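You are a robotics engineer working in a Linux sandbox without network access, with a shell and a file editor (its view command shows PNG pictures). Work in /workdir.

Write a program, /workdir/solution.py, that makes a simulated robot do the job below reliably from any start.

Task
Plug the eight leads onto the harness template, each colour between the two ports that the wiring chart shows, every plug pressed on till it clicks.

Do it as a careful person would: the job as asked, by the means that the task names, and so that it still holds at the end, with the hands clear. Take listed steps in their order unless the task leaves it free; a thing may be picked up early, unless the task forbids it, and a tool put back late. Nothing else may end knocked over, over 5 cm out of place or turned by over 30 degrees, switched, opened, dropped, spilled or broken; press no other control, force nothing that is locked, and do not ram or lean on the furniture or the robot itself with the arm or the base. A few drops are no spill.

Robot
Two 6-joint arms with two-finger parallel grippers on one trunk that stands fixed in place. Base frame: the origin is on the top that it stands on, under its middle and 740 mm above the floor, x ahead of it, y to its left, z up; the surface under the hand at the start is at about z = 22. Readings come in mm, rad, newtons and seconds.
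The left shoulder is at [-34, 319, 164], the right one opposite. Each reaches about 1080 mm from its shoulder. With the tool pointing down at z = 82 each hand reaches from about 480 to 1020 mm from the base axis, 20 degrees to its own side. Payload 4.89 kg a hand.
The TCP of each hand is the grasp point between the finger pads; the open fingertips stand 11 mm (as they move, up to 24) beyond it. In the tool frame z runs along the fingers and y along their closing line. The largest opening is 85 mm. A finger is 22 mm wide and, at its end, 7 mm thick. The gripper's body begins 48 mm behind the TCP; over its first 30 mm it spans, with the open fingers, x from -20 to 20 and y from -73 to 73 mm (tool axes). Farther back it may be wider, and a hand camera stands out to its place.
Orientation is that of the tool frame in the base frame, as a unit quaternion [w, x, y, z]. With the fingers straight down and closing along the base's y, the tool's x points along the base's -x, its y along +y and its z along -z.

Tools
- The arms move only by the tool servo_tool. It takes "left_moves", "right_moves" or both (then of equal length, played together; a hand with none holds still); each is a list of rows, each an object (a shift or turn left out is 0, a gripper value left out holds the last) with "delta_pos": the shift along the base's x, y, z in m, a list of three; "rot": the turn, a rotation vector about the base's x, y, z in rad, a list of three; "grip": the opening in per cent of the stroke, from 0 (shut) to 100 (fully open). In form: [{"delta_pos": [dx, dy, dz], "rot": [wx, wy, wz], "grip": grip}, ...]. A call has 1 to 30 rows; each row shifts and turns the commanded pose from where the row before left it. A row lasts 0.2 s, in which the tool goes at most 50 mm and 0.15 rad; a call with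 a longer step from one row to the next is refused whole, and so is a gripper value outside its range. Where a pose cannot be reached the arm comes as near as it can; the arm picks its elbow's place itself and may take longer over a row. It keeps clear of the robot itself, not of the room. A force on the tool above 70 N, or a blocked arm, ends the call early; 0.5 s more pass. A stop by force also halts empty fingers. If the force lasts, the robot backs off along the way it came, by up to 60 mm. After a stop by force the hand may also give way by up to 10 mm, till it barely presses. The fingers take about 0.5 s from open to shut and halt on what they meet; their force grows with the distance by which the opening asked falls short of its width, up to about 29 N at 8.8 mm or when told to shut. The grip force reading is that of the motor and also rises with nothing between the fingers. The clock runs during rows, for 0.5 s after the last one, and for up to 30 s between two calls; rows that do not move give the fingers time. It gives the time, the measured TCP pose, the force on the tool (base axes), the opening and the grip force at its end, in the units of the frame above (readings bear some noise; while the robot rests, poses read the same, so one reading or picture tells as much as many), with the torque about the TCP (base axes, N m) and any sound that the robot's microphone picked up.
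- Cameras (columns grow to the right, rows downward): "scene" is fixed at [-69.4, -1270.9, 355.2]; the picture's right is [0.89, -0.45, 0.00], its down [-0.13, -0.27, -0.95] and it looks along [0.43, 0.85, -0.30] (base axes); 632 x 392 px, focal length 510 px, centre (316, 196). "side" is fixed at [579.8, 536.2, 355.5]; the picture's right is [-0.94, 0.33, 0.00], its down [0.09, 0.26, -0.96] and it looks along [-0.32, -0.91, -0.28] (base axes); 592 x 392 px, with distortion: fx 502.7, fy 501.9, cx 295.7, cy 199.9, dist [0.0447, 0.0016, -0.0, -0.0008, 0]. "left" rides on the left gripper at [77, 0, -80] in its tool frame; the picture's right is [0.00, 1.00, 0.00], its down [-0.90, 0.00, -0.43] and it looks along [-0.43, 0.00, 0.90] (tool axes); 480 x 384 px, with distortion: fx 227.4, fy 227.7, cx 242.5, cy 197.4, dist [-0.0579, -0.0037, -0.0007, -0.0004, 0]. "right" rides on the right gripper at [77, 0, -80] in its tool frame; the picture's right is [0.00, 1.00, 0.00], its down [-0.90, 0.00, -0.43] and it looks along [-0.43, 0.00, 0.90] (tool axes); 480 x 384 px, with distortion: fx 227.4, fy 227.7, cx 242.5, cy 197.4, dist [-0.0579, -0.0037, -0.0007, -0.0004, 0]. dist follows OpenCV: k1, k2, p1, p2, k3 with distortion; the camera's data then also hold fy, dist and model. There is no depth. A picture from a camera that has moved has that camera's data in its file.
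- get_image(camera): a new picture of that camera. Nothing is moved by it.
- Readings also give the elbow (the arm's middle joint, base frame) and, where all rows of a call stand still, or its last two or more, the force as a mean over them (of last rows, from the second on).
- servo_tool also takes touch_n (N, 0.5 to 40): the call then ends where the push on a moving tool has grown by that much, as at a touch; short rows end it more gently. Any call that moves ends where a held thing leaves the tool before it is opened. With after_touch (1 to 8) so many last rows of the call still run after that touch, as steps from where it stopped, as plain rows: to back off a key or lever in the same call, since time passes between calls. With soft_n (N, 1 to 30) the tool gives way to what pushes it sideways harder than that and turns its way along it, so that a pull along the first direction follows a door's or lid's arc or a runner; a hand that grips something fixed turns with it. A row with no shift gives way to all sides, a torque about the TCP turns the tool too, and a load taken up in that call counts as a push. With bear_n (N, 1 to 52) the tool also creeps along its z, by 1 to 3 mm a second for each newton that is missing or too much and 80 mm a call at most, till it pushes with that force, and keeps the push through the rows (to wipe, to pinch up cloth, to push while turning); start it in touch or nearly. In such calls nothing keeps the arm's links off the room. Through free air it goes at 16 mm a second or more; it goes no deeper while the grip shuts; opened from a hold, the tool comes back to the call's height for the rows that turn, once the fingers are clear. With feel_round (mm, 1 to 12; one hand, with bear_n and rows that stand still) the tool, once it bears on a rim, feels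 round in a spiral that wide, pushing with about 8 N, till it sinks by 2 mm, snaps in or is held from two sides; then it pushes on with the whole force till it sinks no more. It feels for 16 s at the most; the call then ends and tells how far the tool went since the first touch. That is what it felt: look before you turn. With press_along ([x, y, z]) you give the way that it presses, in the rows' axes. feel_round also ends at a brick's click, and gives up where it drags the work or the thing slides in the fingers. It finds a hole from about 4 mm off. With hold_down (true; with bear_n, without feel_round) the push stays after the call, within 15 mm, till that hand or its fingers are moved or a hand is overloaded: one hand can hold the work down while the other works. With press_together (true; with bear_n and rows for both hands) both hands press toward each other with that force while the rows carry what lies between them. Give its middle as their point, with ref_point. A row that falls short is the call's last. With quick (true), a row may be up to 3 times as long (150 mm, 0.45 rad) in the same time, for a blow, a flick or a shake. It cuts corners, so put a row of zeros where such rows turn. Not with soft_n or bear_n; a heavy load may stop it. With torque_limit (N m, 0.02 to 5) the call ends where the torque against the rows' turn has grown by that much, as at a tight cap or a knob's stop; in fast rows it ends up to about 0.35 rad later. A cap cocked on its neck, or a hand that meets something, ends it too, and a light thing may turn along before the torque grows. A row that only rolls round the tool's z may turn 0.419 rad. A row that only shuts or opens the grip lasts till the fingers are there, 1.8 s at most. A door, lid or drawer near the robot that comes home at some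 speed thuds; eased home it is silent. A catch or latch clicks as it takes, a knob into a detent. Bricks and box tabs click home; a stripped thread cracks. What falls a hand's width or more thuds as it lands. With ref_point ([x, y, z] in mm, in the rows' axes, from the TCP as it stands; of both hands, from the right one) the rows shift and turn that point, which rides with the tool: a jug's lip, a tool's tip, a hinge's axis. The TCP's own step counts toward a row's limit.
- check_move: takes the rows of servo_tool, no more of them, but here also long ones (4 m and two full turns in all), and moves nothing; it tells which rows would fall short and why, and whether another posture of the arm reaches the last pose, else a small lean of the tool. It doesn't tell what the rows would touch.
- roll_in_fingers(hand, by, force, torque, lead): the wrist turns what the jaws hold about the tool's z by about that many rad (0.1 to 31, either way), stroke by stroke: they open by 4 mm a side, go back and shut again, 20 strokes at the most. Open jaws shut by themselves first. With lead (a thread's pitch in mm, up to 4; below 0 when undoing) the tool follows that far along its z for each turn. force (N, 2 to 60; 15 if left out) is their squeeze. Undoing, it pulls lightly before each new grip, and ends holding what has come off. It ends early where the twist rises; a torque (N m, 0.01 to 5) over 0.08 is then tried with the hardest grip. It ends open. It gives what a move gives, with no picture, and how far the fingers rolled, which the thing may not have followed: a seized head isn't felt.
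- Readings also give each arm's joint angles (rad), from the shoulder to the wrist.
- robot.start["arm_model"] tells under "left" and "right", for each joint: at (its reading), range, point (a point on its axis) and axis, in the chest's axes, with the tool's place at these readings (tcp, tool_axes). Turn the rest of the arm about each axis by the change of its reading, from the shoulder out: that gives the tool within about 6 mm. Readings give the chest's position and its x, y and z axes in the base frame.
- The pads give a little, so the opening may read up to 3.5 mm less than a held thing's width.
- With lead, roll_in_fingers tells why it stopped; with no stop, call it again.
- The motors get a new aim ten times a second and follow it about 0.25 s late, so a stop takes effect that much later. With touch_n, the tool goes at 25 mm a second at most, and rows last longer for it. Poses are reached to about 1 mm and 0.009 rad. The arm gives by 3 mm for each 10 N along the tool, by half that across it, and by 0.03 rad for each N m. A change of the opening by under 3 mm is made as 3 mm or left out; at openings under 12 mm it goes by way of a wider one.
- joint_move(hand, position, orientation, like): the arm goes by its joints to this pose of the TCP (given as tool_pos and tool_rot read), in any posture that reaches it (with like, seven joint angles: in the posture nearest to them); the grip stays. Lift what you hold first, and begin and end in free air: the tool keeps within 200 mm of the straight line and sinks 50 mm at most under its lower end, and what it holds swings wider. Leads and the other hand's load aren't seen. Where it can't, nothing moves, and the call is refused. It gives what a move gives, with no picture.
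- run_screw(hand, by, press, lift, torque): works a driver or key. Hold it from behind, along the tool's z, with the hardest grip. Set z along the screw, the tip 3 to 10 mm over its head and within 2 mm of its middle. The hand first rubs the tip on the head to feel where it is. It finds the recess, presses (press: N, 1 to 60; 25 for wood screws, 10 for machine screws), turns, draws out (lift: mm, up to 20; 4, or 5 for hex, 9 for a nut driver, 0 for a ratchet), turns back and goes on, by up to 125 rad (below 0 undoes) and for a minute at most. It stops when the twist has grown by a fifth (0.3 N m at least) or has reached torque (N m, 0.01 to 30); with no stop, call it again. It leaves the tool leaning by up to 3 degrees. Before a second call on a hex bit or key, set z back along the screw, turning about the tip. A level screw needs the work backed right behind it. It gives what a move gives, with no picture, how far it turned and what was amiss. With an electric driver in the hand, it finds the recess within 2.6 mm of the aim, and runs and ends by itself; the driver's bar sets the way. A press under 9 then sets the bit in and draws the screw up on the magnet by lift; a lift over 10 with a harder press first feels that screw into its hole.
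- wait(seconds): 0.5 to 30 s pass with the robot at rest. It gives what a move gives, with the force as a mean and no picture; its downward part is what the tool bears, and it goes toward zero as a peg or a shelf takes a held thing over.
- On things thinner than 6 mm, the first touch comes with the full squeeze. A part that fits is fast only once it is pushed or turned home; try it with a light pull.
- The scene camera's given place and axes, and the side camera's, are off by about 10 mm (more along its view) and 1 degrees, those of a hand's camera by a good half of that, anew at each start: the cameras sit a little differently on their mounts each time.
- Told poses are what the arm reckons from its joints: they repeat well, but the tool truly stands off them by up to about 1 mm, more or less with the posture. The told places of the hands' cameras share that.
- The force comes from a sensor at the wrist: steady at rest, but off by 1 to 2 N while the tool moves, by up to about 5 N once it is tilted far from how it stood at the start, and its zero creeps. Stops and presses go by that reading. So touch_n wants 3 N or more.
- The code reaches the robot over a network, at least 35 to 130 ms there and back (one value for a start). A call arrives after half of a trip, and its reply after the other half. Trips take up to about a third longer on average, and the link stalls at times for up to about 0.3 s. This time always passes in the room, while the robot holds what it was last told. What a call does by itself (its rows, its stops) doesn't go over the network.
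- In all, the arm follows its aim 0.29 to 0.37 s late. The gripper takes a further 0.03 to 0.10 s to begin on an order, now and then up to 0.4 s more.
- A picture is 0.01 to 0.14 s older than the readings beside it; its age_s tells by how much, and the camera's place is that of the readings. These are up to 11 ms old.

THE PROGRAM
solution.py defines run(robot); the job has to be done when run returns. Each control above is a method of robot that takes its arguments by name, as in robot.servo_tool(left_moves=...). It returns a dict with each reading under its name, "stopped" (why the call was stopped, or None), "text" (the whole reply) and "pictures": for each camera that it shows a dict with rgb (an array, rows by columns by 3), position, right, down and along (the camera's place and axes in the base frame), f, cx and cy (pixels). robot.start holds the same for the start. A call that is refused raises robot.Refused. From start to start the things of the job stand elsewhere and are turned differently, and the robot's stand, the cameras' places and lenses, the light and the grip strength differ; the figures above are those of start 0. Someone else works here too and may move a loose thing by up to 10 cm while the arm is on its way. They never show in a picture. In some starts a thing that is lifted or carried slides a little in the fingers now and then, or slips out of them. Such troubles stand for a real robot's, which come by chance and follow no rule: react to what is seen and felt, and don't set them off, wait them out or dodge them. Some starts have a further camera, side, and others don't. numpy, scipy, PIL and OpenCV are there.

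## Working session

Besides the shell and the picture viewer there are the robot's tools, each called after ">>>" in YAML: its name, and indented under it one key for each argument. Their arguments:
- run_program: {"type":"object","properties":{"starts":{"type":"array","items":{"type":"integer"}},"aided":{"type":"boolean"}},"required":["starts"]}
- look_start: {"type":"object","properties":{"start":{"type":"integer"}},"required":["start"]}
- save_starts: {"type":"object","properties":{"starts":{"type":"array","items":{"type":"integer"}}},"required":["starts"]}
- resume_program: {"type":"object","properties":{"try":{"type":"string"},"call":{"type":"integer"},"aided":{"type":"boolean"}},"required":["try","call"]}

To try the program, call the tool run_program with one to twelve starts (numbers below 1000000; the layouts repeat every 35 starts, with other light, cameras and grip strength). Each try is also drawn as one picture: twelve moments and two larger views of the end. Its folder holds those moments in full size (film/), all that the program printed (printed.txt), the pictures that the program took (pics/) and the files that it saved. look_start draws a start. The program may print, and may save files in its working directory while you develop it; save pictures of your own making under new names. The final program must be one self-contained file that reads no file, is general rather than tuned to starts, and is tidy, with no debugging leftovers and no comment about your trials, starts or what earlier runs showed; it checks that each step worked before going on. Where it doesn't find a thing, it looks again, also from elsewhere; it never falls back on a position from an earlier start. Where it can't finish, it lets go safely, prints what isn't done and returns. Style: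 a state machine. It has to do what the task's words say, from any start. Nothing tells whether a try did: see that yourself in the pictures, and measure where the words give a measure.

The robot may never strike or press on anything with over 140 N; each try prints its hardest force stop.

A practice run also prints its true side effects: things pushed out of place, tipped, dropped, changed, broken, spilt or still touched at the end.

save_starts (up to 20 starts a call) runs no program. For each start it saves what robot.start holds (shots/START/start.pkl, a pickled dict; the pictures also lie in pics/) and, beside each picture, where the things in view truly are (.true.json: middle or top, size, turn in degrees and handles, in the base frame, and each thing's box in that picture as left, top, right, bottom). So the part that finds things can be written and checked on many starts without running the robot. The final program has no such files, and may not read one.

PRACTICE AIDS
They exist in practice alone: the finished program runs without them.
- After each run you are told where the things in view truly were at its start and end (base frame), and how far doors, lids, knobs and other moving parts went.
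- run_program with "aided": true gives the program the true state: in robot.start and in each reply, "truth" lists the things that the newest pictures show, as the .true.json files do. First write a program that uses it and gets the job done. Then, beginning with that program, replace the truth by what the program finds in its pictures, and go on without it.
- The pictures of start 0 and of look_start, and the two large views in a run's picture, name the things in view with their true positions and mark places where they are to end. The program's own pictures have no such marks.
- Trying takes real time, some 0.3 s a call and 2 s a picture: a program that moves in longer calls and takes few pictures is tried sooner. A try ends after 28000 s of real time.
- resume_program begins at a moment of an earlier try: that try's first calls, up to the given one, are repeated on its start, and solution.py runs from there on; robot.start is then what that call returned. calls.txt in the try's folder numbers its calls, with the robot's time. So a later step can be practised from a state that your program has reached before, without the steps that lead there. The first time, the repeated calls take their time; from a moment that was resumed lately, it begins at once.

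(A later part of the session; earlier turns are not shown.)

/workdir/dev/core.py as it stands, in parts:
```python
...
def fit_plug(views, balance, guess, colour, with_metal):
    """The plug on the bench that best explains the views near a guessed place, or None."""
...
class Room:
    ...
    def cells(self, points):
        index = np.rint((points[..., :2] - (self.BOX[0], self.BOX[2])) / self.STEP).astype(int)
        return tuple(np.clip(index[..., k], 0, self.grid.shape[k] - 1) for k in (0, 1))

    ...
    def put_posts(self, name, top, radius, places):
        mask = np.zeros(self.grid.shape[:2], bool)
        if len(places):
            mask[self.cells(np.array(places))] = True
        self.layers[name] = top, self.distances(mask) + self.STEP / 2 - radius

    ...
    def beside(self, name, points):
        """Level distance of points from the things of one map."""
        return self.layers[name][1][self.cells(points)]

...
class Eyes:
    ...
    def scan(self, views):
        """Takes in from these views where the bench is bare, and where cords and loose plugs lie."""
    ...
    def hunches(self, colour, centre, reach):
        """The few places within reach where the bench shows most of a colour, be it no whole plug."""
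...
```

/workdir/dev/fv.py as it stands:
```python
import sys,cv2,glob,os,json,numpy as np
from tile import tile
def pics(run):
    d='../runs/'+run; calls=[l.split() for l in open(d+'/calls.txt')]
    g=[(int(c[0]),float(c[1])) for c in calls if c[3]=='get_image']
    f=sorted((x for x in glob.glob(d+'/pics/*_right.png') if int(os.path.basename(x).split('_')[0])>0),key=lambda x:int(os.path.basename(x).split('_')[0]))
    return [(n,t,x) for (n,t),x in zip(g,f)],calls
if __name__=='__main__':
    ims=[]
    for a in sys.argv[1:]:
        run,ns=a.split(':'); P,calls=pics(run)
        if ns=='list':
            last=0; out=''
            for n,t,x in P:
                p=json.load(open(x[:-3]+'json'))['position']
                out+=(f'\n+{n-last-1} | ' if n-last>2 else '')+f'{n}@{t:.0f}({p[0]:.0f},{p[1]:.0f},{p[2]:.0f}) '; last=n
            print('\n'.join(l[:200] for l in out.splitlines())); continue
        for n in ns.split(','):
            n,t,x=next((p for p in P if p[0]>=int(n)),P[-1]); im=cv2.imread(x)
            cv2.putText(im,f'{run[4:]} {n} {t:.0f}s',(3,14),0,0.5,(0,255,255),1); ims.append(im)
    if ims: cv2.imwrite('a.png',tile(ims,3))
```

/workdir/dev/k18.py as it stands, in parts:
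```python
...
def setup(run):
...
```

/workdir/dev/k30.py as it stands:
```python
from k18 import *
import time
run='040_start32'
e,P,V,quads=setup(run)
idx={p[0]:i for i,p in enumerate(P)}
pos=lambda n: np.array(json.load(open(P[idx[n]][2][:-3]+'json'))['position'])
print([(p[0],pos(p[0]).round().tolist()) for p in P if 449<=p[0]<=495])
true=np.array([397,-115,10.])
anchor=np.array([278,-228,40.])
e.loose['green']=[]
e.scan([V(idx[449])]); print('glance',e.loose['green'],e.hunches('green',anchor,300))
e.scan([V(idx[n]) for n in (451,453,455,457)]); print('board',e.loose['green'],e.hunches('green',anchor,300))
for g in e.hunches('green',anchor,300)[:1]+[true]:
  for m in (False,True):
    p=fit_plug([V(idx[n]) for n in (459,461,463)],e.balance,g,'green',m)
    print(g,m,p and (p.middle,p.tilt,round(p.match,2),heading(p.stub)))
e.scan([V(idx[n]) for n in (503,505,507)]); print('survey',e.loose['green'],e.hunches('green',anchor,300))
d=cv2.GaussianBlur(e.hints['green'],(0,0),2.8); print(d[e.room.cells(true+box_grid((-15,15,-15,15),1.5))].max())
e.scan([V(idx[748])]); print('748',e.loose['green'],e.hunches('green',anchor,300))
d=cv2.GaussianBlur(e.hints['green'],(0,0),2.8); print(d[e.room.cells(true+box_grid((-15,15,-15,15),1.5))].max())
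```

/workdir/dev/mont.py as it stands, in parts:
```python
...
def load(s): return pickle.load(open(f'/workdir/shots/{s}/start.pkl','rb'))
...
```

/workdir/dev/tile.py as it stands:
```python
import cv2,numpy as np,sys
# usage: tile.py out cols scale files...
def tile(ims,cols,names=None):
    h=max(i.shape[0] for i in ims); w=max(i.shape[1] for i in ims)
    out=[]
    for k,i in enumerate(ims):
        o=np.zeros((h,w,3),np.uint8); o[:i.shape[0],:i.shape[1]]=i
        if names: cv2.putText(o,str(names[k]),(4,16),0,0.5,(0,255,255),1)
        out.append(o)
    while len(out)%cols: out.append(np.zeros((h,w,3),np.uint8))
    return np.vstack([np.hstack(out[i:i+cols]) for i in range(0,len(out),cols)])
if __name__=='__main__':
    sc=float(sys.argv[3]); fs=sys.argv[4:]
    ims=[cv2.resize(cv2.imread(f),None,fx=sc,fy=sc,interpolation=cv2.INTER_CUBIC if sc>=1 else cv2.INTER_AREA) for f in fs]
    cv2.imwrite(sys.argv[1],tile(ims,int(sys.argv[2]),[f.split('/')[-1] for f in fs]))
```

View /workdir/runs/040_start413/film.png

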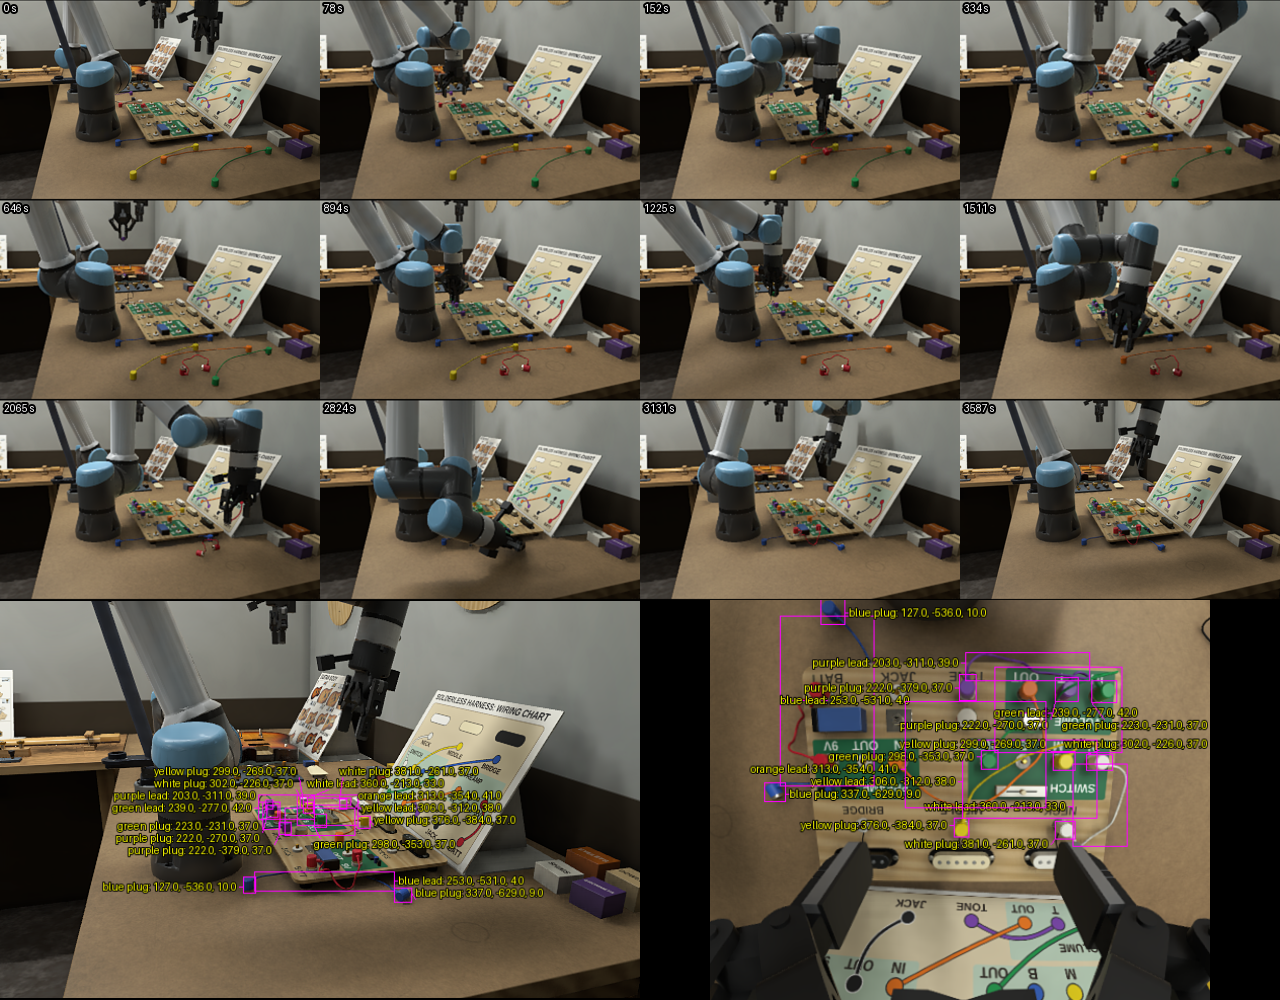

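```bash
cd /workdir/dev; export PYTHONPATH=$PYTHONPATH:.; sed -i "s/^e.loose\['green'\]=\[\]/e.loose['green']=[]; e.room.put_posts('loose',20,9,[])/" k30.py; timeout 200 python k30.py | tail -n +2; cat l413.txt
```

```text
glance [] [array([ 402., -118.,   11.])]
board [] [array([ 402., -118.,   11.])]
[ 402. -118.   11.] False (array([ 403. , -117.7,    9.5]), np.float64(89.72048610917481), np.float64(0.25), np.float64(-3.8733714703522337))
[ 402. -118.   11.] True (array([ 402.5, -125.7,    8.9]), np.float64(176.16460069181602), np.float64(0.35), np.float64(92.67620050186036))
[ 397. -115.   10.] False (array([ 403.2, -118.1,    9.5]), np.float64(89.60238105843922), np.float64(0.26), np.float64(-4.672488025467176))
[ 397. -115.   10.] True (array([ 402.6, -125.6,    8.9]), np.float64(176.56319469535177), np.float64(0.35), np.float64(93.14976065473728))
survey [] [array([ 402., -118.,   11.])]
0.46497312
748 [] []
0.29515323

+2 | 3@4(322,-388,366) 5@6(308,-378,266) 7@9(317,-485,218) 9@12(350,-378,222) 11@16(329,-251,218) 13@18(417,-2
+7 | 49@63(177,-166,201) 51@68(384,-475,233) 53@70(263,-475,234) 55@73(263,-288,233) 57@74(369,-289,232) 59@77
+24 | 88@169(287,-693,200) 90@170(381,-668,175) 92@172(274,-603,177) 94@174(307,-768,176) 
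+25 | 120@260(256,-691,200) 
+2 | 123@268(382,-475,233) 125@271(263,-474,232) 127@273(261,-289,233) 129@274(368,-288,232) 
+11 | 141@305(290,-624,200) 143@306(338,-582,176) 145@308(244,-595,177) 147@310(278,-722,145) 149@312(293,-691
+17 | 171@366(327,-716,198) 173@368(388,-670,176) 175@370(243,-715,145) 177@371(355,-752,145) 179@374(351,-721
+6 | 190@394(313,-695,200) 192@395(254,-770,176) 194@397(357,-721,145) 196@399(258,-638,144) 198@401(166,-666,
+16 | 225@459(322,-704,198) 227@460(351,-779,176) 229@462(409,-670,176) 231@464(246,-711,176) 233@466(283,-804
+6 | 244@485(298,-707,199) 246@486(286,-696,201) 248@488(259,-746,176) 250@490(402,-722,176) 252@491(264,-658,
+16 | 275@546(194,-124,197) 277@551(345,-713,200) 279@553(320,-794,176) 281@555(400,-715,145) 283@556(278,-669
+16 | 306@617(193,-124,198) 308@619(183,-9,199) 310@620(188,-26,177) 312@622(121,45,176) 314@623(41,-60,146) 
+14 | 329@677(178,-95,200) 331@679(124,-118,176) 333@681(191,-175,145) 335@682(272,-89,145) 
+14 | 350@718(315,-132,196) 352@720(235,-131,176) 354@722(329,-194,146) 356@723(373,-86,144) 
+15 | 372@759(218,-86,201) 374@761(197,-0,176) 376@763(139,-109,177) 378@765(300,-68,177) 
+14 | 393@815(194,-128,200) 395@820(400,-753,230) 397@821(374,-773,177) 399@823(298,-726,145) 401@825(229,-822
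+64 | 466@958(197,-126,201) 
+3 | 470@964(250,-556,230) 472@966(220,-672,231) 474@968(193,-685,176) 476@970(114,-649,145) 478@971(58,-753,1
+14 | 493@1034(208,-98,200) 495@1036(232,-34,176) 497@1037(156,-82,145) 499@1039(242,-178,145) 
+15 | 515@1076(222,-56,197) 517@1078(298,-98,176) 519@1080(256,20,177) 521@1081(153,-103,176) 
+18 | 540@1132(196,-126,201) 542@1134(140,-52,200) 
+2 | 545@1143(383,-474,232) 547@1146(263,-475,234) 549@1148(262,-289,232) 551@1149(368,-288,232) 553@1153(217,
+16 | 574@1238(175,-40,201) 
+2 | 577@1246(383,-475,233) 579@1249(262,-474,232) 581@1252(263,-289,233) 583@1253(368,-288,232) 585@1258(197,
+16 | 606@1302(239,-17,197) 608@1304(322,-35,176) 610@1306(255,70,176) 612@1307(218,-78,144) 
+18 | 631@1358(140,-64,201) 633@1361(131,13,200) 635@1364(162,89,176) 637@1367(63,2,145) 639@1368(172,-42,144)
+5 | 645@1380(127,8,200) 647@1386(225,-748,201) 649@1388(302,-738,201) 651@1391(383,-475,232) 653@1394(263,-47
+17 | 713@1498(140,5,198) 715@1502(337,-676,230) 717@1504(293,-670,176) 719@1507(126,-653,176) 721@1508(172,-7
+14 | 736@1567(363,-119,200) 738@1569(435,-82,176) 740@1570(315,-53,177) 742@1572(392,-199,176) 
+16 | 759@1623(144,5,200) 761@1624(147,-13,200) 763@1630(235,-752,200) 765@1633(383,-474,233) 767@1636(263,-47
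+17 | 827@1740(140,6,198) 829@1741(147,-14,201) 831@1747(273,-735,200) 833@1750(382,-475,233) 835@1753(263,-47
+9 | 887@1818(337,-698,201) 889@1819(327,-672,200) 891@1821(382,-474,232) 893@1824(263,-475,234) 895@1826(262,
+19 | 955@1928(141,5,199) 957@1930(146,-14,200) 959@1934(391,-695,200) 
+2 | 962@1942(383,-475,234) 964@1944(263,-475,233) 966@1947(263,-289,232) 968@1948(368,-288,232) 970@1953(469,
+18 | 1025@2047(140,5,199) 1027@2048(147,-14,200) 1029@2054(298,-676,200) 1031@2055(319,-744,176) 1033@2057(40
+16 | 1058@2120(293,-698,200) 1060@2124(383,-474,232) 1062@2127(263,-475,232) 1064@2129(262,-288,233) 1066@213
+17 | 1090@2176(243,-632,200) 1092@2178(331,-636,176) 1094@2180(241,-567,145) 1096@2182(191,-674,146) 
+19 | 1116@2226(345,-688,200) 1118@2228(264,-706,176) 1120@2230(371,-768,176) 1122@2232(334,-603,175) 
+16 | 1139@2274(145,-14,200) 1141@2277(144,5,200) 1143@2279(146,-14,201) 1145@2280(179,46,176) 1147@2282(84,24
+5 | 1161@2303(143,6,201) 1163@2305(113,-64,176) 1165@2306(197,-18,177) 1167@2312(68,62,144) 1169@2314(98,71,1
+13 | 1187@2350(118,-4,197) 1189@2352(194,-20,175) 1191@2354(116,88,145) 1193@2355(108,-64,176) 1195@2358(186,
+14 | 1214@2416(345,-62,200) 1216@2419(297,-153,176) 1218@2421(415,-122,176) 1220@2423(340,2,176) 
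+15 | 1236@2457(304,-55,199) 1238@2459(368,-104,176) 1240@2460(354,19,176) 1242@2462(244,-107,176) 
+18 | 1261@2508(150,-30,201) 1263@2514(383,-476,232) 1265@2517(263,-474,233) 1267@2519(262,-288,233) 1269@2520
+5 | 1313@2577(193,81,200) 
+2 | 1316@2585(383,-475,233) 1318@2588(264,-474,233) 1320@2590(262,-290,233) 1322@2592(368,-288,232) 1324@2596
+5 | 1360@2643(194,81,200) 1362@2645(200,209,201) 1364@2651(383,-475,233) 1366@2654(263,-475,233) 1368@2656(26
+4 | 1405@2702(200,86,200) 1407@2707(383,-475,233) 1409@2710(264,-474,233) 1411@2712(262,-289,232) 1413@2714(3
+3 | 1457@2769(390,-553,184) 1459@2771(325,-588,145) 1461@2772(459,-583,145) 
+10 | 1472@2801(385,-699,178) 1474@2805(369,-568,147) 1476@2807(255,-634,177) 
+11 | 1488@2828(238,-674,162) 1490@2830(380,-704,177) 1492@2832(317,-566,145) 1494@2838(165,140,176) 1496@2840
+39 | 1538@2897(196,219,200) 1540@2902(382,-475,232) 1542@2905(262,-474,234) 1544@2907(262,-289,233) 1546@2909
+3 | 1590@2965(317,204,200) 1592@2969(382,-474,232) 1594@2972(264,-476,233) 1596@2974(263,-288,232) 1598@2976(
+7 | 1646@3052(382,-474,233) 1648@3055(263,-474,232) 1650@3058(263,-289,233) 1652@3059(368,-288,232) 1654@3064
+3 | 1696@3115(195,218,200) 1698@3119(383,-475,233) 1700@3122(262,-474,233) 1702@3124(263,-289,232) 1704@3126(
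+3 | 1748@3181(318,204,199) 1750@3185(383,-474,234) 1752@3188(263,-475,234) 1754@3190(262,-288,233) 1756@3192(
+3 | 1792@3234(257,212,199) 1794@3238(382,-475,233) 1796@3242(263,-475,233) 1798@3244(264,-288,233) 1800@3245(
+5 | 1838@3296(382,155,200) 1840@3299(202,212,200) 1842@3304(382,-476,232) 1844@3307(262,-474,233) 1846@3310(2
+5 | 1886@3361(381,155,202) 1888@3362(385,149,200) 1890@3366(383,-475,232) 1892@3369(263,-474,233) 1894@3371(2
+5 | 1908@3393(382,148,200) 
+2 | 1911@3401(383,-474,233) 1913@3404(263,-475,233) 1915@3406(264,-288,232) 1917@3408(368,-289,232) 1919@3413
+6 | 1956@3466(350,178,201) 
+2 | 1959@3474(382,-474,232) 1961@3476(263,-475,232) 1963@3479(262,-289,233) 1965@3480(368,-288,232) 1967@3485
+6 | 2004@3536(388,157,201) 2006@3538(385,147,200) 
+2 | 2009@3549(383,-475,233) 2011@3552(263,-474,233) 2013@3554(263,-289,232) 2015@3556(368,-288,232) 2017@3560
```

```bash
cd /workdir/dev; export PYTHONPATH=$PYTHONPATH:.; python fv.py 040_start413:49,540,574,631,645,1139,1161,1187,1261,1313,1360,1362; cp a.png b.png; python fv.py 040_start413:1457,1459,1472,1488,1490,1494,1496,1538,1590,1838,1886,2004; python fv.py 040_start413:list | sed -n '46,52p' | cut -c1-200; python - <<'E'
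from fv import pics
import json
P,c=pics('040_start413')
for n,t,x in P:
    if 1440<n<1540 or 1260<n<1315 or n>2008:
        p=json.load(open(x[:-3]+'json'))['position']; print(f'{n}({p[0]:.0f},{p[1]:.0f},{p[2]:.0f})',end=' ')
E
```

```text
+5 | 1313@2577(193,81,200) 
+2 | 1316@2585(383,-475,233) 1318@2588(264,-474,233) 1320@2590(262,-290,233) 1322@2592(368,-288,232) 1324@2596(471,-57,271) 1326@2598(321,-67,271) 1328@2600(170,-67,270) 1330@2602(285,-382,272) 1332@2
+5 | 1360@2643(194,81,200) 1362@2645(200,209,201) 1364@2651(383,-475,233) 1366@2654(263,-475,233) 1368@2656(263,-288,233) 1370@2658(368,-289,232) 1372@2662(470,-57,270) 1374@2664(321,-68,272) 1376@266
+4 | 1405@2702(200,86,200) 1407@2707(383,-475,233) 1409@2710(264,-474,233) 1411@2712(262,-289,232) 1413@2714(369,-289,233) 1415@2719(470,-56,271) 1417@2720(321,-67,270) 1419@2722(169,-67,271) 1421@272
+3 | 1457@2769(390,-553,184) 1459@2771(325,-588,145) 1461@2772(459,-583,145) 
+10 | 1472@2801(385,-699,178) 1474@2805(369,-568,147) 1476@2807(255,-634,177) 
+11 | 1488@2828(238,-674,162) 1490@2830(380,-704,177) 1492@2832(317,-566,145) 1494@2838(165,140,176) 1496@2840(264,266,176) 1498@2841(199,240,159) 
1261(150,-30,201) 1263(383,-476,232) 1265(263,-474,233) 1267(262,-288,233) 1269(369,-289,233) 1271(470,-57,271) 1273(320,-67,271) 1275(170,-67,271) 1277(286,-381,271) 1279(170,-696,271) 1281(321,-696,271) 1283(470,-718,271) 1285(150,-124,161) 1287(155,69,176) 1289(84,17,144) 1291(365,73,183) 1293(413,-3,176) 1295(398,99,202) 1297(274,55,176) 1299(176,164,175) 1301(161,4,176) 1303(171,124,177) 1305(258,260,176) 1307(177,222,201) 1313(193,81,200) 1441(296,208,184) 1443(329,182,200) 1445(346,282,176) 1447(382,-474,233) 1449(263,-475,233) 1451(263,-288,232) 1453(368,-288,233) 1457(390,-553,184) 1459(325,-588,145) 1461(459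,-583,145) 1472(385,-699,178) 1474(369,-568,147) 1476(255,-634,177) 1488(238,-674,162) 1490(380,-704,177) 1492(317,-566,145) 1494(165,140,176) 1496(264,266,176) 1498(199,240,159) 1538(196,219,200) 2009(383,-475,233) 2011(263,-474,233) 2013(263,-289,232) 2015(368,-288,232) 2017(419,68,177) 2019(468,151,176) 2021(336,213,176) 
```

View /workdir/dev/b.png

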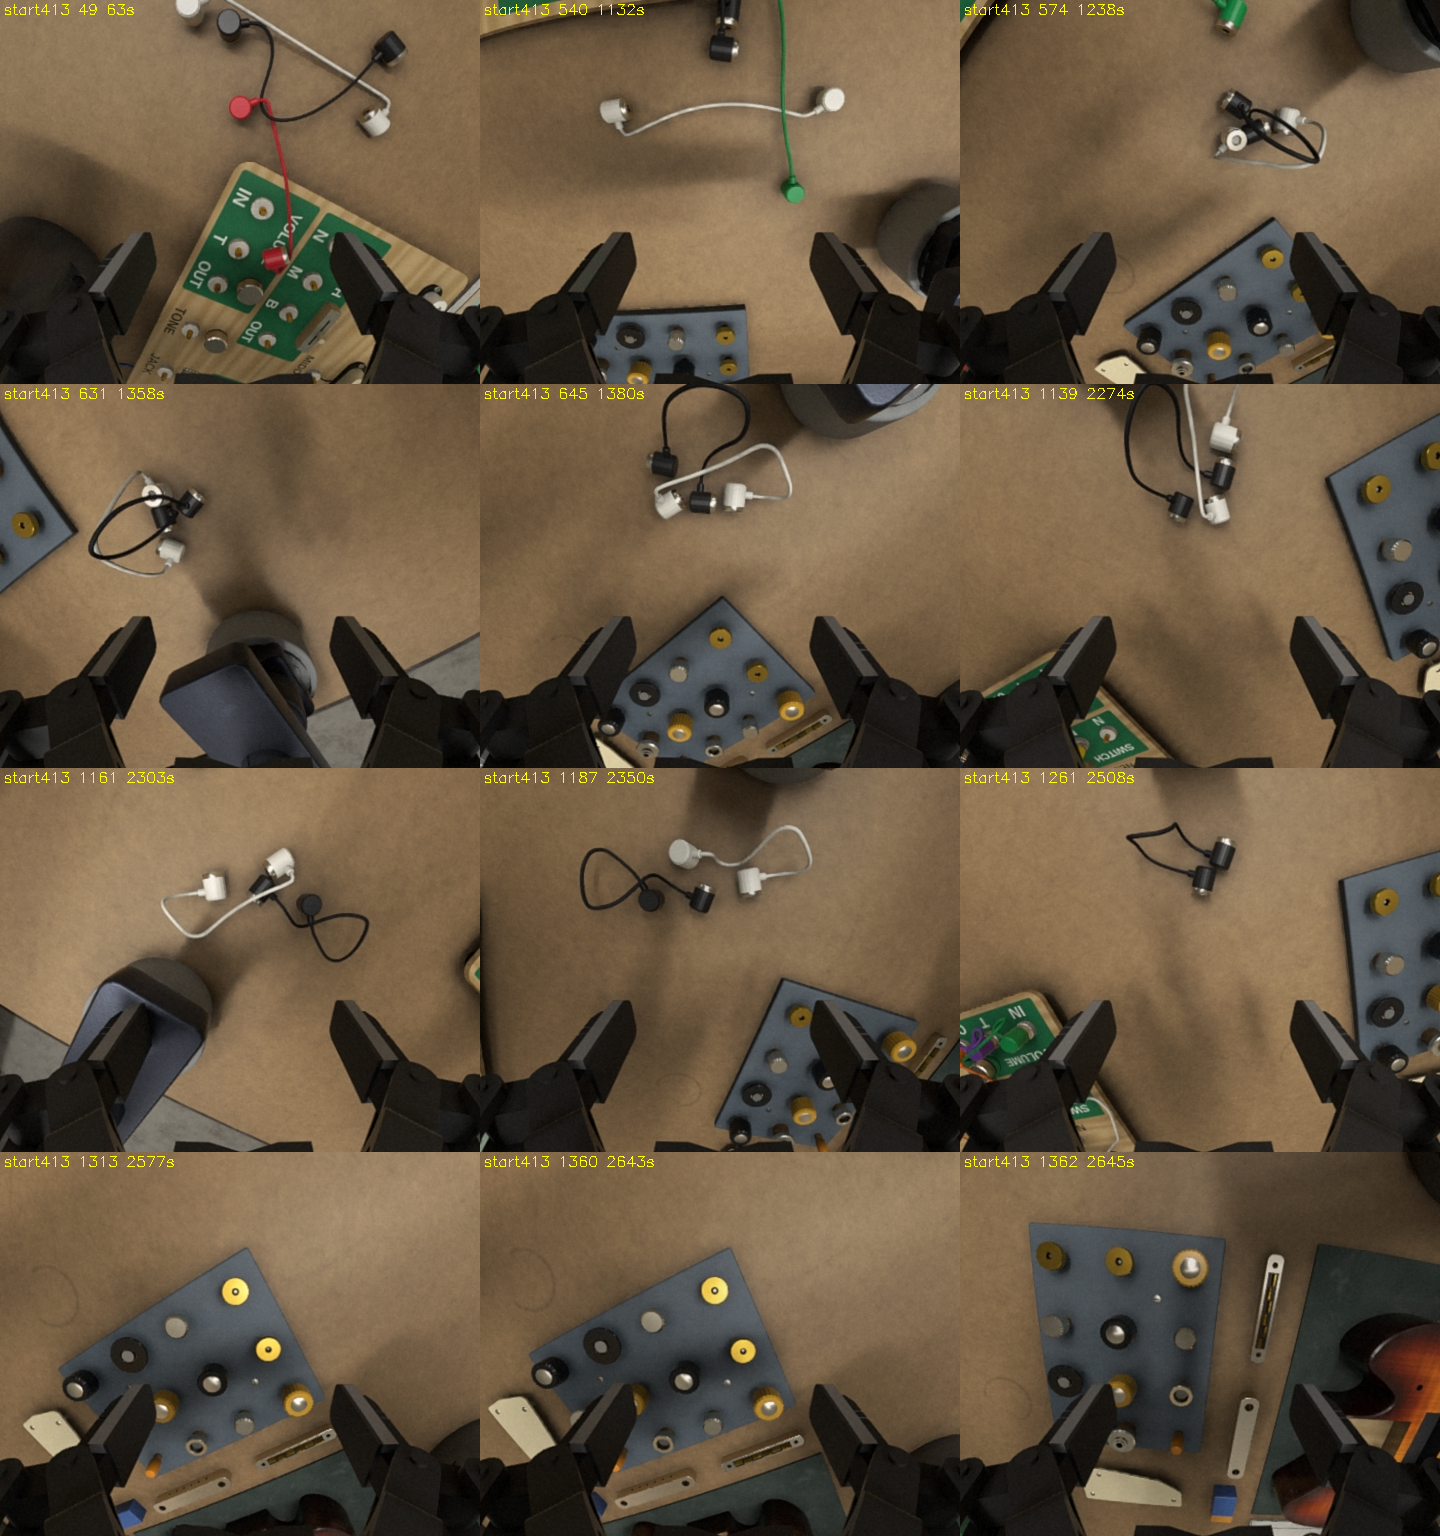

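View /workdir/dev/a.png

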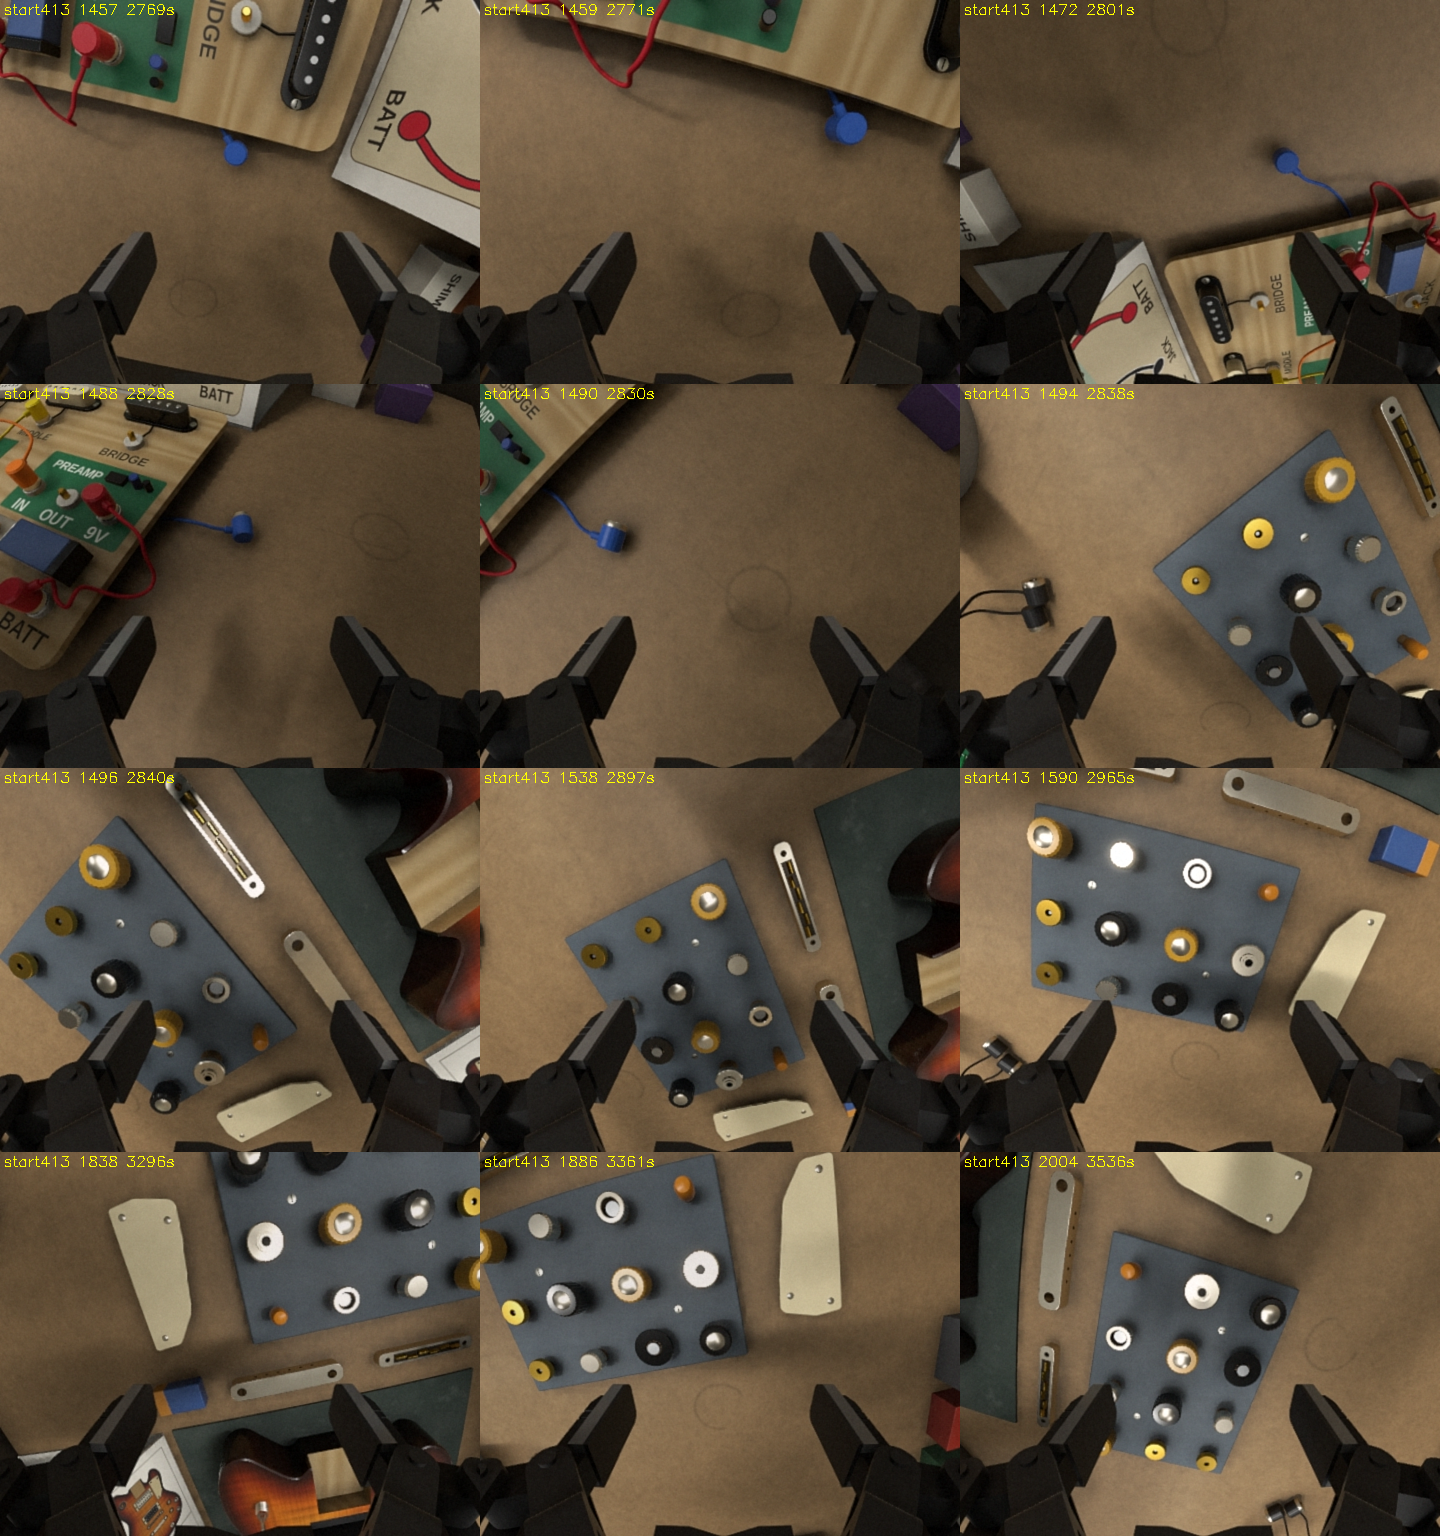

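```bash
cd /workdir; grep -rhoE "(Stuck|Refused)[^\n]{0,200}" runs/0[23]*/printed.txt runs/0[23]*/*.log runs/0[23]*/trace* 2>/dev/null | sed 's/[0-9.]\+/N/g' | sort | uniq -c | sort -rn | head -30; ls runs/036_start366; cat dev/harness.py | head -80
```

```text
      6 Stuck: the arm fell short
      6 Stuck("the arm fell short")
      4 Stuck: stopped i
      4 Stuck(stopped)
calls.txt
film
film.png
log.pkl
pics
printed.txt
solution.py
trace.txt
import pickle,time,sys,traceback,numpy as np
np.set_printoptions(suppress=True,precision=1,linewidth=220)
def desc(f):
    hd=lambda v:np.degrees(np.arctan2(v[1],v[0]))
    return 'none' if f is None else '%s t%.0f top%.0f stub%.0f/%.0f m%.2f %s'%(f.middle,f.tilt,hd(f.axis),hd(f.stub),np.degrees(np.arcsin(f.stub[2])),f.match,getattr(f,'results',[])[:3])
LIMIT=5400
class Proxy:
    def __init__(s,robot):
        s._r=robot; s.t0=time.time(); s.start=robot.start; s.Refused=robot.Refused; s.n=0; s.log=[]; s.truth=robot.start.get('truth'); s.clock=0; s.f=open('trace.txt','w'); s.last=robot.start
    def __getattr__(s,name):
        def call(**k):
            if time.time()-s.t0>LIMIT or s.n>1800: raise RuntimeError('watchdog')
            s.n+=1; r=getattr(s._r,name)(**k); s.clock=r.get('clock',s.clock)
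            if name=='get_image':
                s.truth=r.get('truth'); d=r['pictures'][k['camera']]; d['call']=s.n; d['cam']=k['camera']
                s.log.append(('pic',s.n,{a:b for a,b in d.items() if a!='rgb'},s.truth,{a:b for a,b in s.last.items() if a.startswith('right')}))
                print(s.n,'pic',file=s.f,flush=True)
            elif 'right_tool_pos' in r:
                s.last=r
                extra=[l[:300] for l in r['text'].split('\n') if not l.startswith(('left','right','chest','clock','stopped'))]
                print(s.n,r['clock'],len(k.get('right_moves',[])),{a:b for a,b in k.items() if 'moves' not in a} or '',r['right_tool_pos'],'F',r.get('right_mean force',r['right_contact_force']),'M',r['right_moment'],'op',r['right_opening'],r['right_grasp_force'],(r['stopped'] or '').replace('the force on the tool changed by as much as was asked','TOUCH').split('; the commanded')[0],extra or '',file=s.f,flush=True)
            return r
        return call
    def note(s,*a,show=False):
        t=' '.join(str(round(float(x),2)) if isinstance(x,(float,np.floating)) else str(x) for x in a)
        print('#',t,file=s.f,flush=True)
        if show: print(t,flush=True)
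        if a[0]=='!!' or a[:2]==('==','CHOOSE'): s.save()
    def trouble(s,*a):
        if isinstance(sys.exc_info()[1],(ValueError,IndexError)): print('CRASH',traceback.format_exc(),file=s.f,flush=True); print('CRASH',s.n,traceback.format_exc()[-300:])
        s.note('!!',*a,str(sys.exc_info()[1])[:150])
    def keep(s,tag,obj): s.log.append((tag,s.n,obj))
    def pics(s,n=1): return [e[1] for e in s.log if e[0]=='pic'][-n:]
    def exam(s,c,p,f):
        if f is not None: f.patches=None; f.results=[(round(r[0]),round(r[1].tilt)) for r in sorted(f.results,key=lambda r:r[0])]
        s.keep('exam',(c,p,s.pics(3),f)); s.note('exam',c,p,desc(f))
    def plan(s,j):
        g,p=j.grasp,j.plan; s.keep('plan',(j.lead.colour,p.plug,g,p))
        s.note('plan',j.lead.colour,'grasp',g.pose,'op',g.opening,'beta',g.pitch,'stub',g.stub,'cost',g.cost,*(('port',p.port,'yaw',p.yaw,'astray',(p.yaw+g.stub-j.lead.stub_wish(p.port)+180)%360-180,'cost',p.cost,'spot',p.spot) if p.port else ('aside',p.pose,p.cost,'relay' if p.way else '')))
    def snap(s,tag,j):
        j.hand.look(); s.keep('snap',(tag,j.lead and j.lead.colour,s.n,j.grasp,j.plan)); s.note('snap',tag,s.n)
    def plugs(s,c): return [t for t in s.truth or [] if t['name']==c+' plug']
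    def save(s): pickle.dump(s.log,open('log.pkl','wb'))
def guarded(fn):
    def run(robot):
        R=Proxy(robot); t0=time.time(); c0=time.process_time()
        try: fn(R)
        except Exception: 
            t=traceback.format_exc(); print(t[-700:]); print(t,file=R.f,flush=True)
        R.note('real',round(time.time()-t0),'cpu',round(time.process_time()-c0),'sim',R.clock); R.save()
    return run
def loadlog(run):
    import cv2
    L=pickle.load(open(run+'/log.pkl','rb'))
    import glob,os
    files=sorted((f for f in glob.glob(run+'/pics/*_right.png') if int(os.path.basename(f).split('_')[0])>0),key=lambda f:int(os.path.basename(f).split('_')[0]))
    ents=[e for e in L if e[0]=='pic' and e[2]['cam']=='right']
    files=files[len(files)-len(ents):] if len(files)>len(ents) else files
    idx={e[1]:(e,f) for e,f in zip(ents,files)}
    class Pics(dict):
        order=[e[1] for e in ents]
        def __missing__(s,n):
            e,f=idx[n]; d=dict(e[2]); d['rgb']=cv2.imread(f)[:,:,::-1].copy(); d['truth']=e[3]; d['state']=e[4]; d['file']=f; s[n]=d; return d
    return L,Pics()
def park(R):
    d=(np.array([400,400,380])-R.start['left_tool_pos'])/1000; n=int(np.linalg.norm(d)/.048)+1
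    return R.servo_tool(left_moves=[{'delta_pos':list(d/n)}]*n)
```

```bash
cd /workdir/dev; export PYTHONPATH=$PYTHONPATH:.; cat > k31.py <<'E'
from k18 import *
run='040_start413'
e,P,V,quads=setup(run)
print(e.board,{c:[p[:2].round().tolist() for p in ps] for c,ps in e.loose.items()})
idx={p[0]:i for i,p in enumerate(P)}
pos=lambda n: np.array(json.load(open(P[idx[n]][2][:-3]+'json'))['position'])
print([(p[0],pos(p[0]).round().astype(int).tolist()) for p in P if 1538<=p[0]<=1700 and pos(p[0])[2]<210])
e.room.put_posts('loose',20,9,[])
def survey(n):
    sv=iter([V(i) for i in range(idx[n],idx[n]+7)]); e.look_from=lambda *a,**k:next(sv); e.survey()
    print(n,{c:[p[:2].round().tolist() for p in e.loose[c]] for c in ('blue','black')},'hunch',e.hunches('black',e.board[:3],700),e.hunches('blue',e.board[:3],700))
e.scan([V(idx[1261])]); survey(1271)
e.scan([V(idx[1313])]); survey(1324)
e.scan([V(idx[1360])]); e.scan([V(idx[1362])]); survey(1372)
e.scan([V(idx[1405])]); survey(1415)
for h in e.hunches('black',e.board[:3],700): print(h, e.room.beside('clutter',h), cv2.GaussianBlur(e.hints['black'],(0,0),2.8)[e.room.cells(h)])
for m in (False,True):
    p=fit_plug([V(idx[n]) for n in (1285,1287,1289)],e.balance,np.array([120,0,11.]),'black',m); print(p and (p.middle,p.match,p.tilt))
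im=np.dstack([e.bench*120+ (e.room.layers['clutter'][1]<0)*60]*3).astype(np.uint8); im[...,2]=np.maximum(im[...,2],e.hints['black']*255); im[...,0]=np.maximum(im[...,0],e.hints['blue']*255)
cv2.imwrite('a.png',im[::-1,::-1])
E
timeout 280 python k31.py
```

```text
[ 322.3 -383.1   22.5   -0. ] {'red': [[176.0, -167.0]], 'orange': [[209.0, -670.0], [464.0, -683.0]], 'yellow': [[116.0, -718.0], [321.0, -628.0]], 'green': [[513.0, -708.0], [288.0, -801.0]], 'blue': [[391.0, -581.0], [108.0, -536.0]], 'purple': [[105.0, -39.0], [259.0, 17.0]], 'white': [[275.0, -124.0], [112.0, -125.0]], 'black': [[252.0, -76.0], [144.0, -121.0]]}
[(1538, [196, 219, 200]), (1562, [150, -121, 162]), (1564, [156, 70, 175]), (1566, [84, 18, 146]), (1568, [306, 121, 175]), (1570, [346, 188, 184]), (1572, [325, 286, 176]), (1574, [328, 231, 177]), (1576, [304, 156, 184]), (1578, [333, 127, 200]), (1590, [317, 204, 200]), (1614, [149, -121, 161]), (1616, [156, 70, 176]), (1618, [83, 18, 144]), (1620, [139, 110, 161]), (1622, [278, 202, 176]), (1624, [183, 221, 200]), (1626, [297, 206, 183]), (1628, [321, 119, 177]), (1630, [339, 286, 176]), (1668, [149, -122, 161]), (1670, [155, 71, 176]), (1672, [85, 16, 146]), (1674, [141, 105, 161]), (1676, [246, 266, 176]), (1678, [183, 218, 201]), (1680, [297, 208, 184]), (1682, [330, 183, 201]), (1684, [347, 283, 176]), (1696, [195, 218, 200])]
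1271 {'blue': [[392.0, -582.0], [107.0, -536.0]], 'black': [[391.0, 77.0]]} hunch [array([144., -16.,  11.]), array([192. , 207.5,  11. ]), array([ 264. , -575.5,   11. ])] [array([ 108., -535.,   11.]), array([ 391.5, -583. ,   11. ]), array([196.5, 177.5,  11. ])]
1324 {'blue': [[391.0, -582.0], [108.0, -536.0]], 'black': []} hunch [array([144. , -14.5,  11. ]), array([193.5,  80. ,  11. ]), array([192., 203.,  11.])] [array([ 108., -535.,   11.]), array([ 391.5, -583. ,   11. ]), array([198. , 180.5,  11. ])]
1372 {'blue': [[194.0, 217.0], [391.0, -582.0], [108.0, -536.0]], 'black': []} hunch [array([144. , -14.5,  11. ]), array([193.5,  80. ,  11. ]), array([195., 197.,  11.])] [array([ 108., -535.,   11.]), array([ 391.5, -583. ,   11. ]), array([198. , 180.5,  11. ])]
1415 {'blue': [[194.0, 217.0], [391.0, -582.0], [108.0, -536.0], [197.0, 84.0]], 'black': []} hunch [array([144. , -14.5,  11. ]), array([193.5,  80. ,  11. ]), array([193.5, 200. ,  11. ])] [array([ 108., -535.,   11.]), array([ 391.5, -583. ,   11. ]), array([198. , 180.5,  11. ])]
[144.  -14.5  11. ] 121.88489 0.94940513
[193.5  80.   11. ] 30.112797 0.93784493
[193.5 200.   11. ] 28.340698 0.9108686
(array([147.4, -21.2,   7.6]), np.float64(0.6673940109631231), np.float64(89.60943221737968))
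(array([143.8, -13.5,  21.9]), np.float64(0.4938886242207201), np.float64(179.24536500559094))
```

View /workdir/dev/a.png

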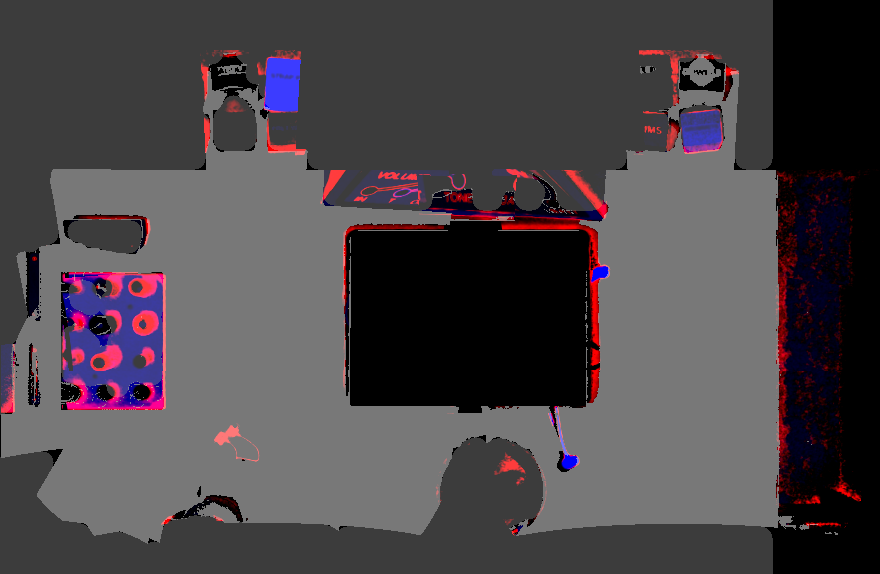

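```bash
cd /workdir; grep -hE "^# !!" runs/0[23]*/trace.txt | cut -d' ' -f5- | sed 's/[0-9.]\+/N/g' | sort | uniq -c | sort -rn | head -20; grep -hE "^[0-9]+ " runs/0[0-3]*/trace.txt | grep -iE "itself|blocked|short|reach" | sed 's/.*op [0-9.]* [0-9.]*//; s/[0-9.]\+/N/g' | sort | uniq -c | sort -rn | head -20
```

```text
     57 the cord is caught
     52 the template's edges do not fit
     32 the fingers are empty
     22 the fingers met something on their way down
     21 no plug of that colour can be got at
     14 stopped in row N (right hand): the held thing left the tool; the commanded pose is now the measured one
      8 no clear way
      4 the plug does not find its pin
      2 the plug lay askew in the fingers
      1 the plug did not click
      1 the arm fell short
      1  stopped in row N (right hand): the arm was blocked (forearm on something outside) ['the right tool went since the first touch: [-N, N, -N]', 'the right forearm leant on something, up to N N', 'hardest press of base, trunk or arm so far: N N', 'stops so far: N, the hardest at N N']
      1  stopped in row N (right hand): the arm was blocked (forearm on something outside) ['the right tool went since the first touch: [-N, -N, N]', 'the right forearm leant on something, up to N N', 'hardest press of base, trunk or arm so far: N N', 'stops so far: N, the hardest at N N']
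```

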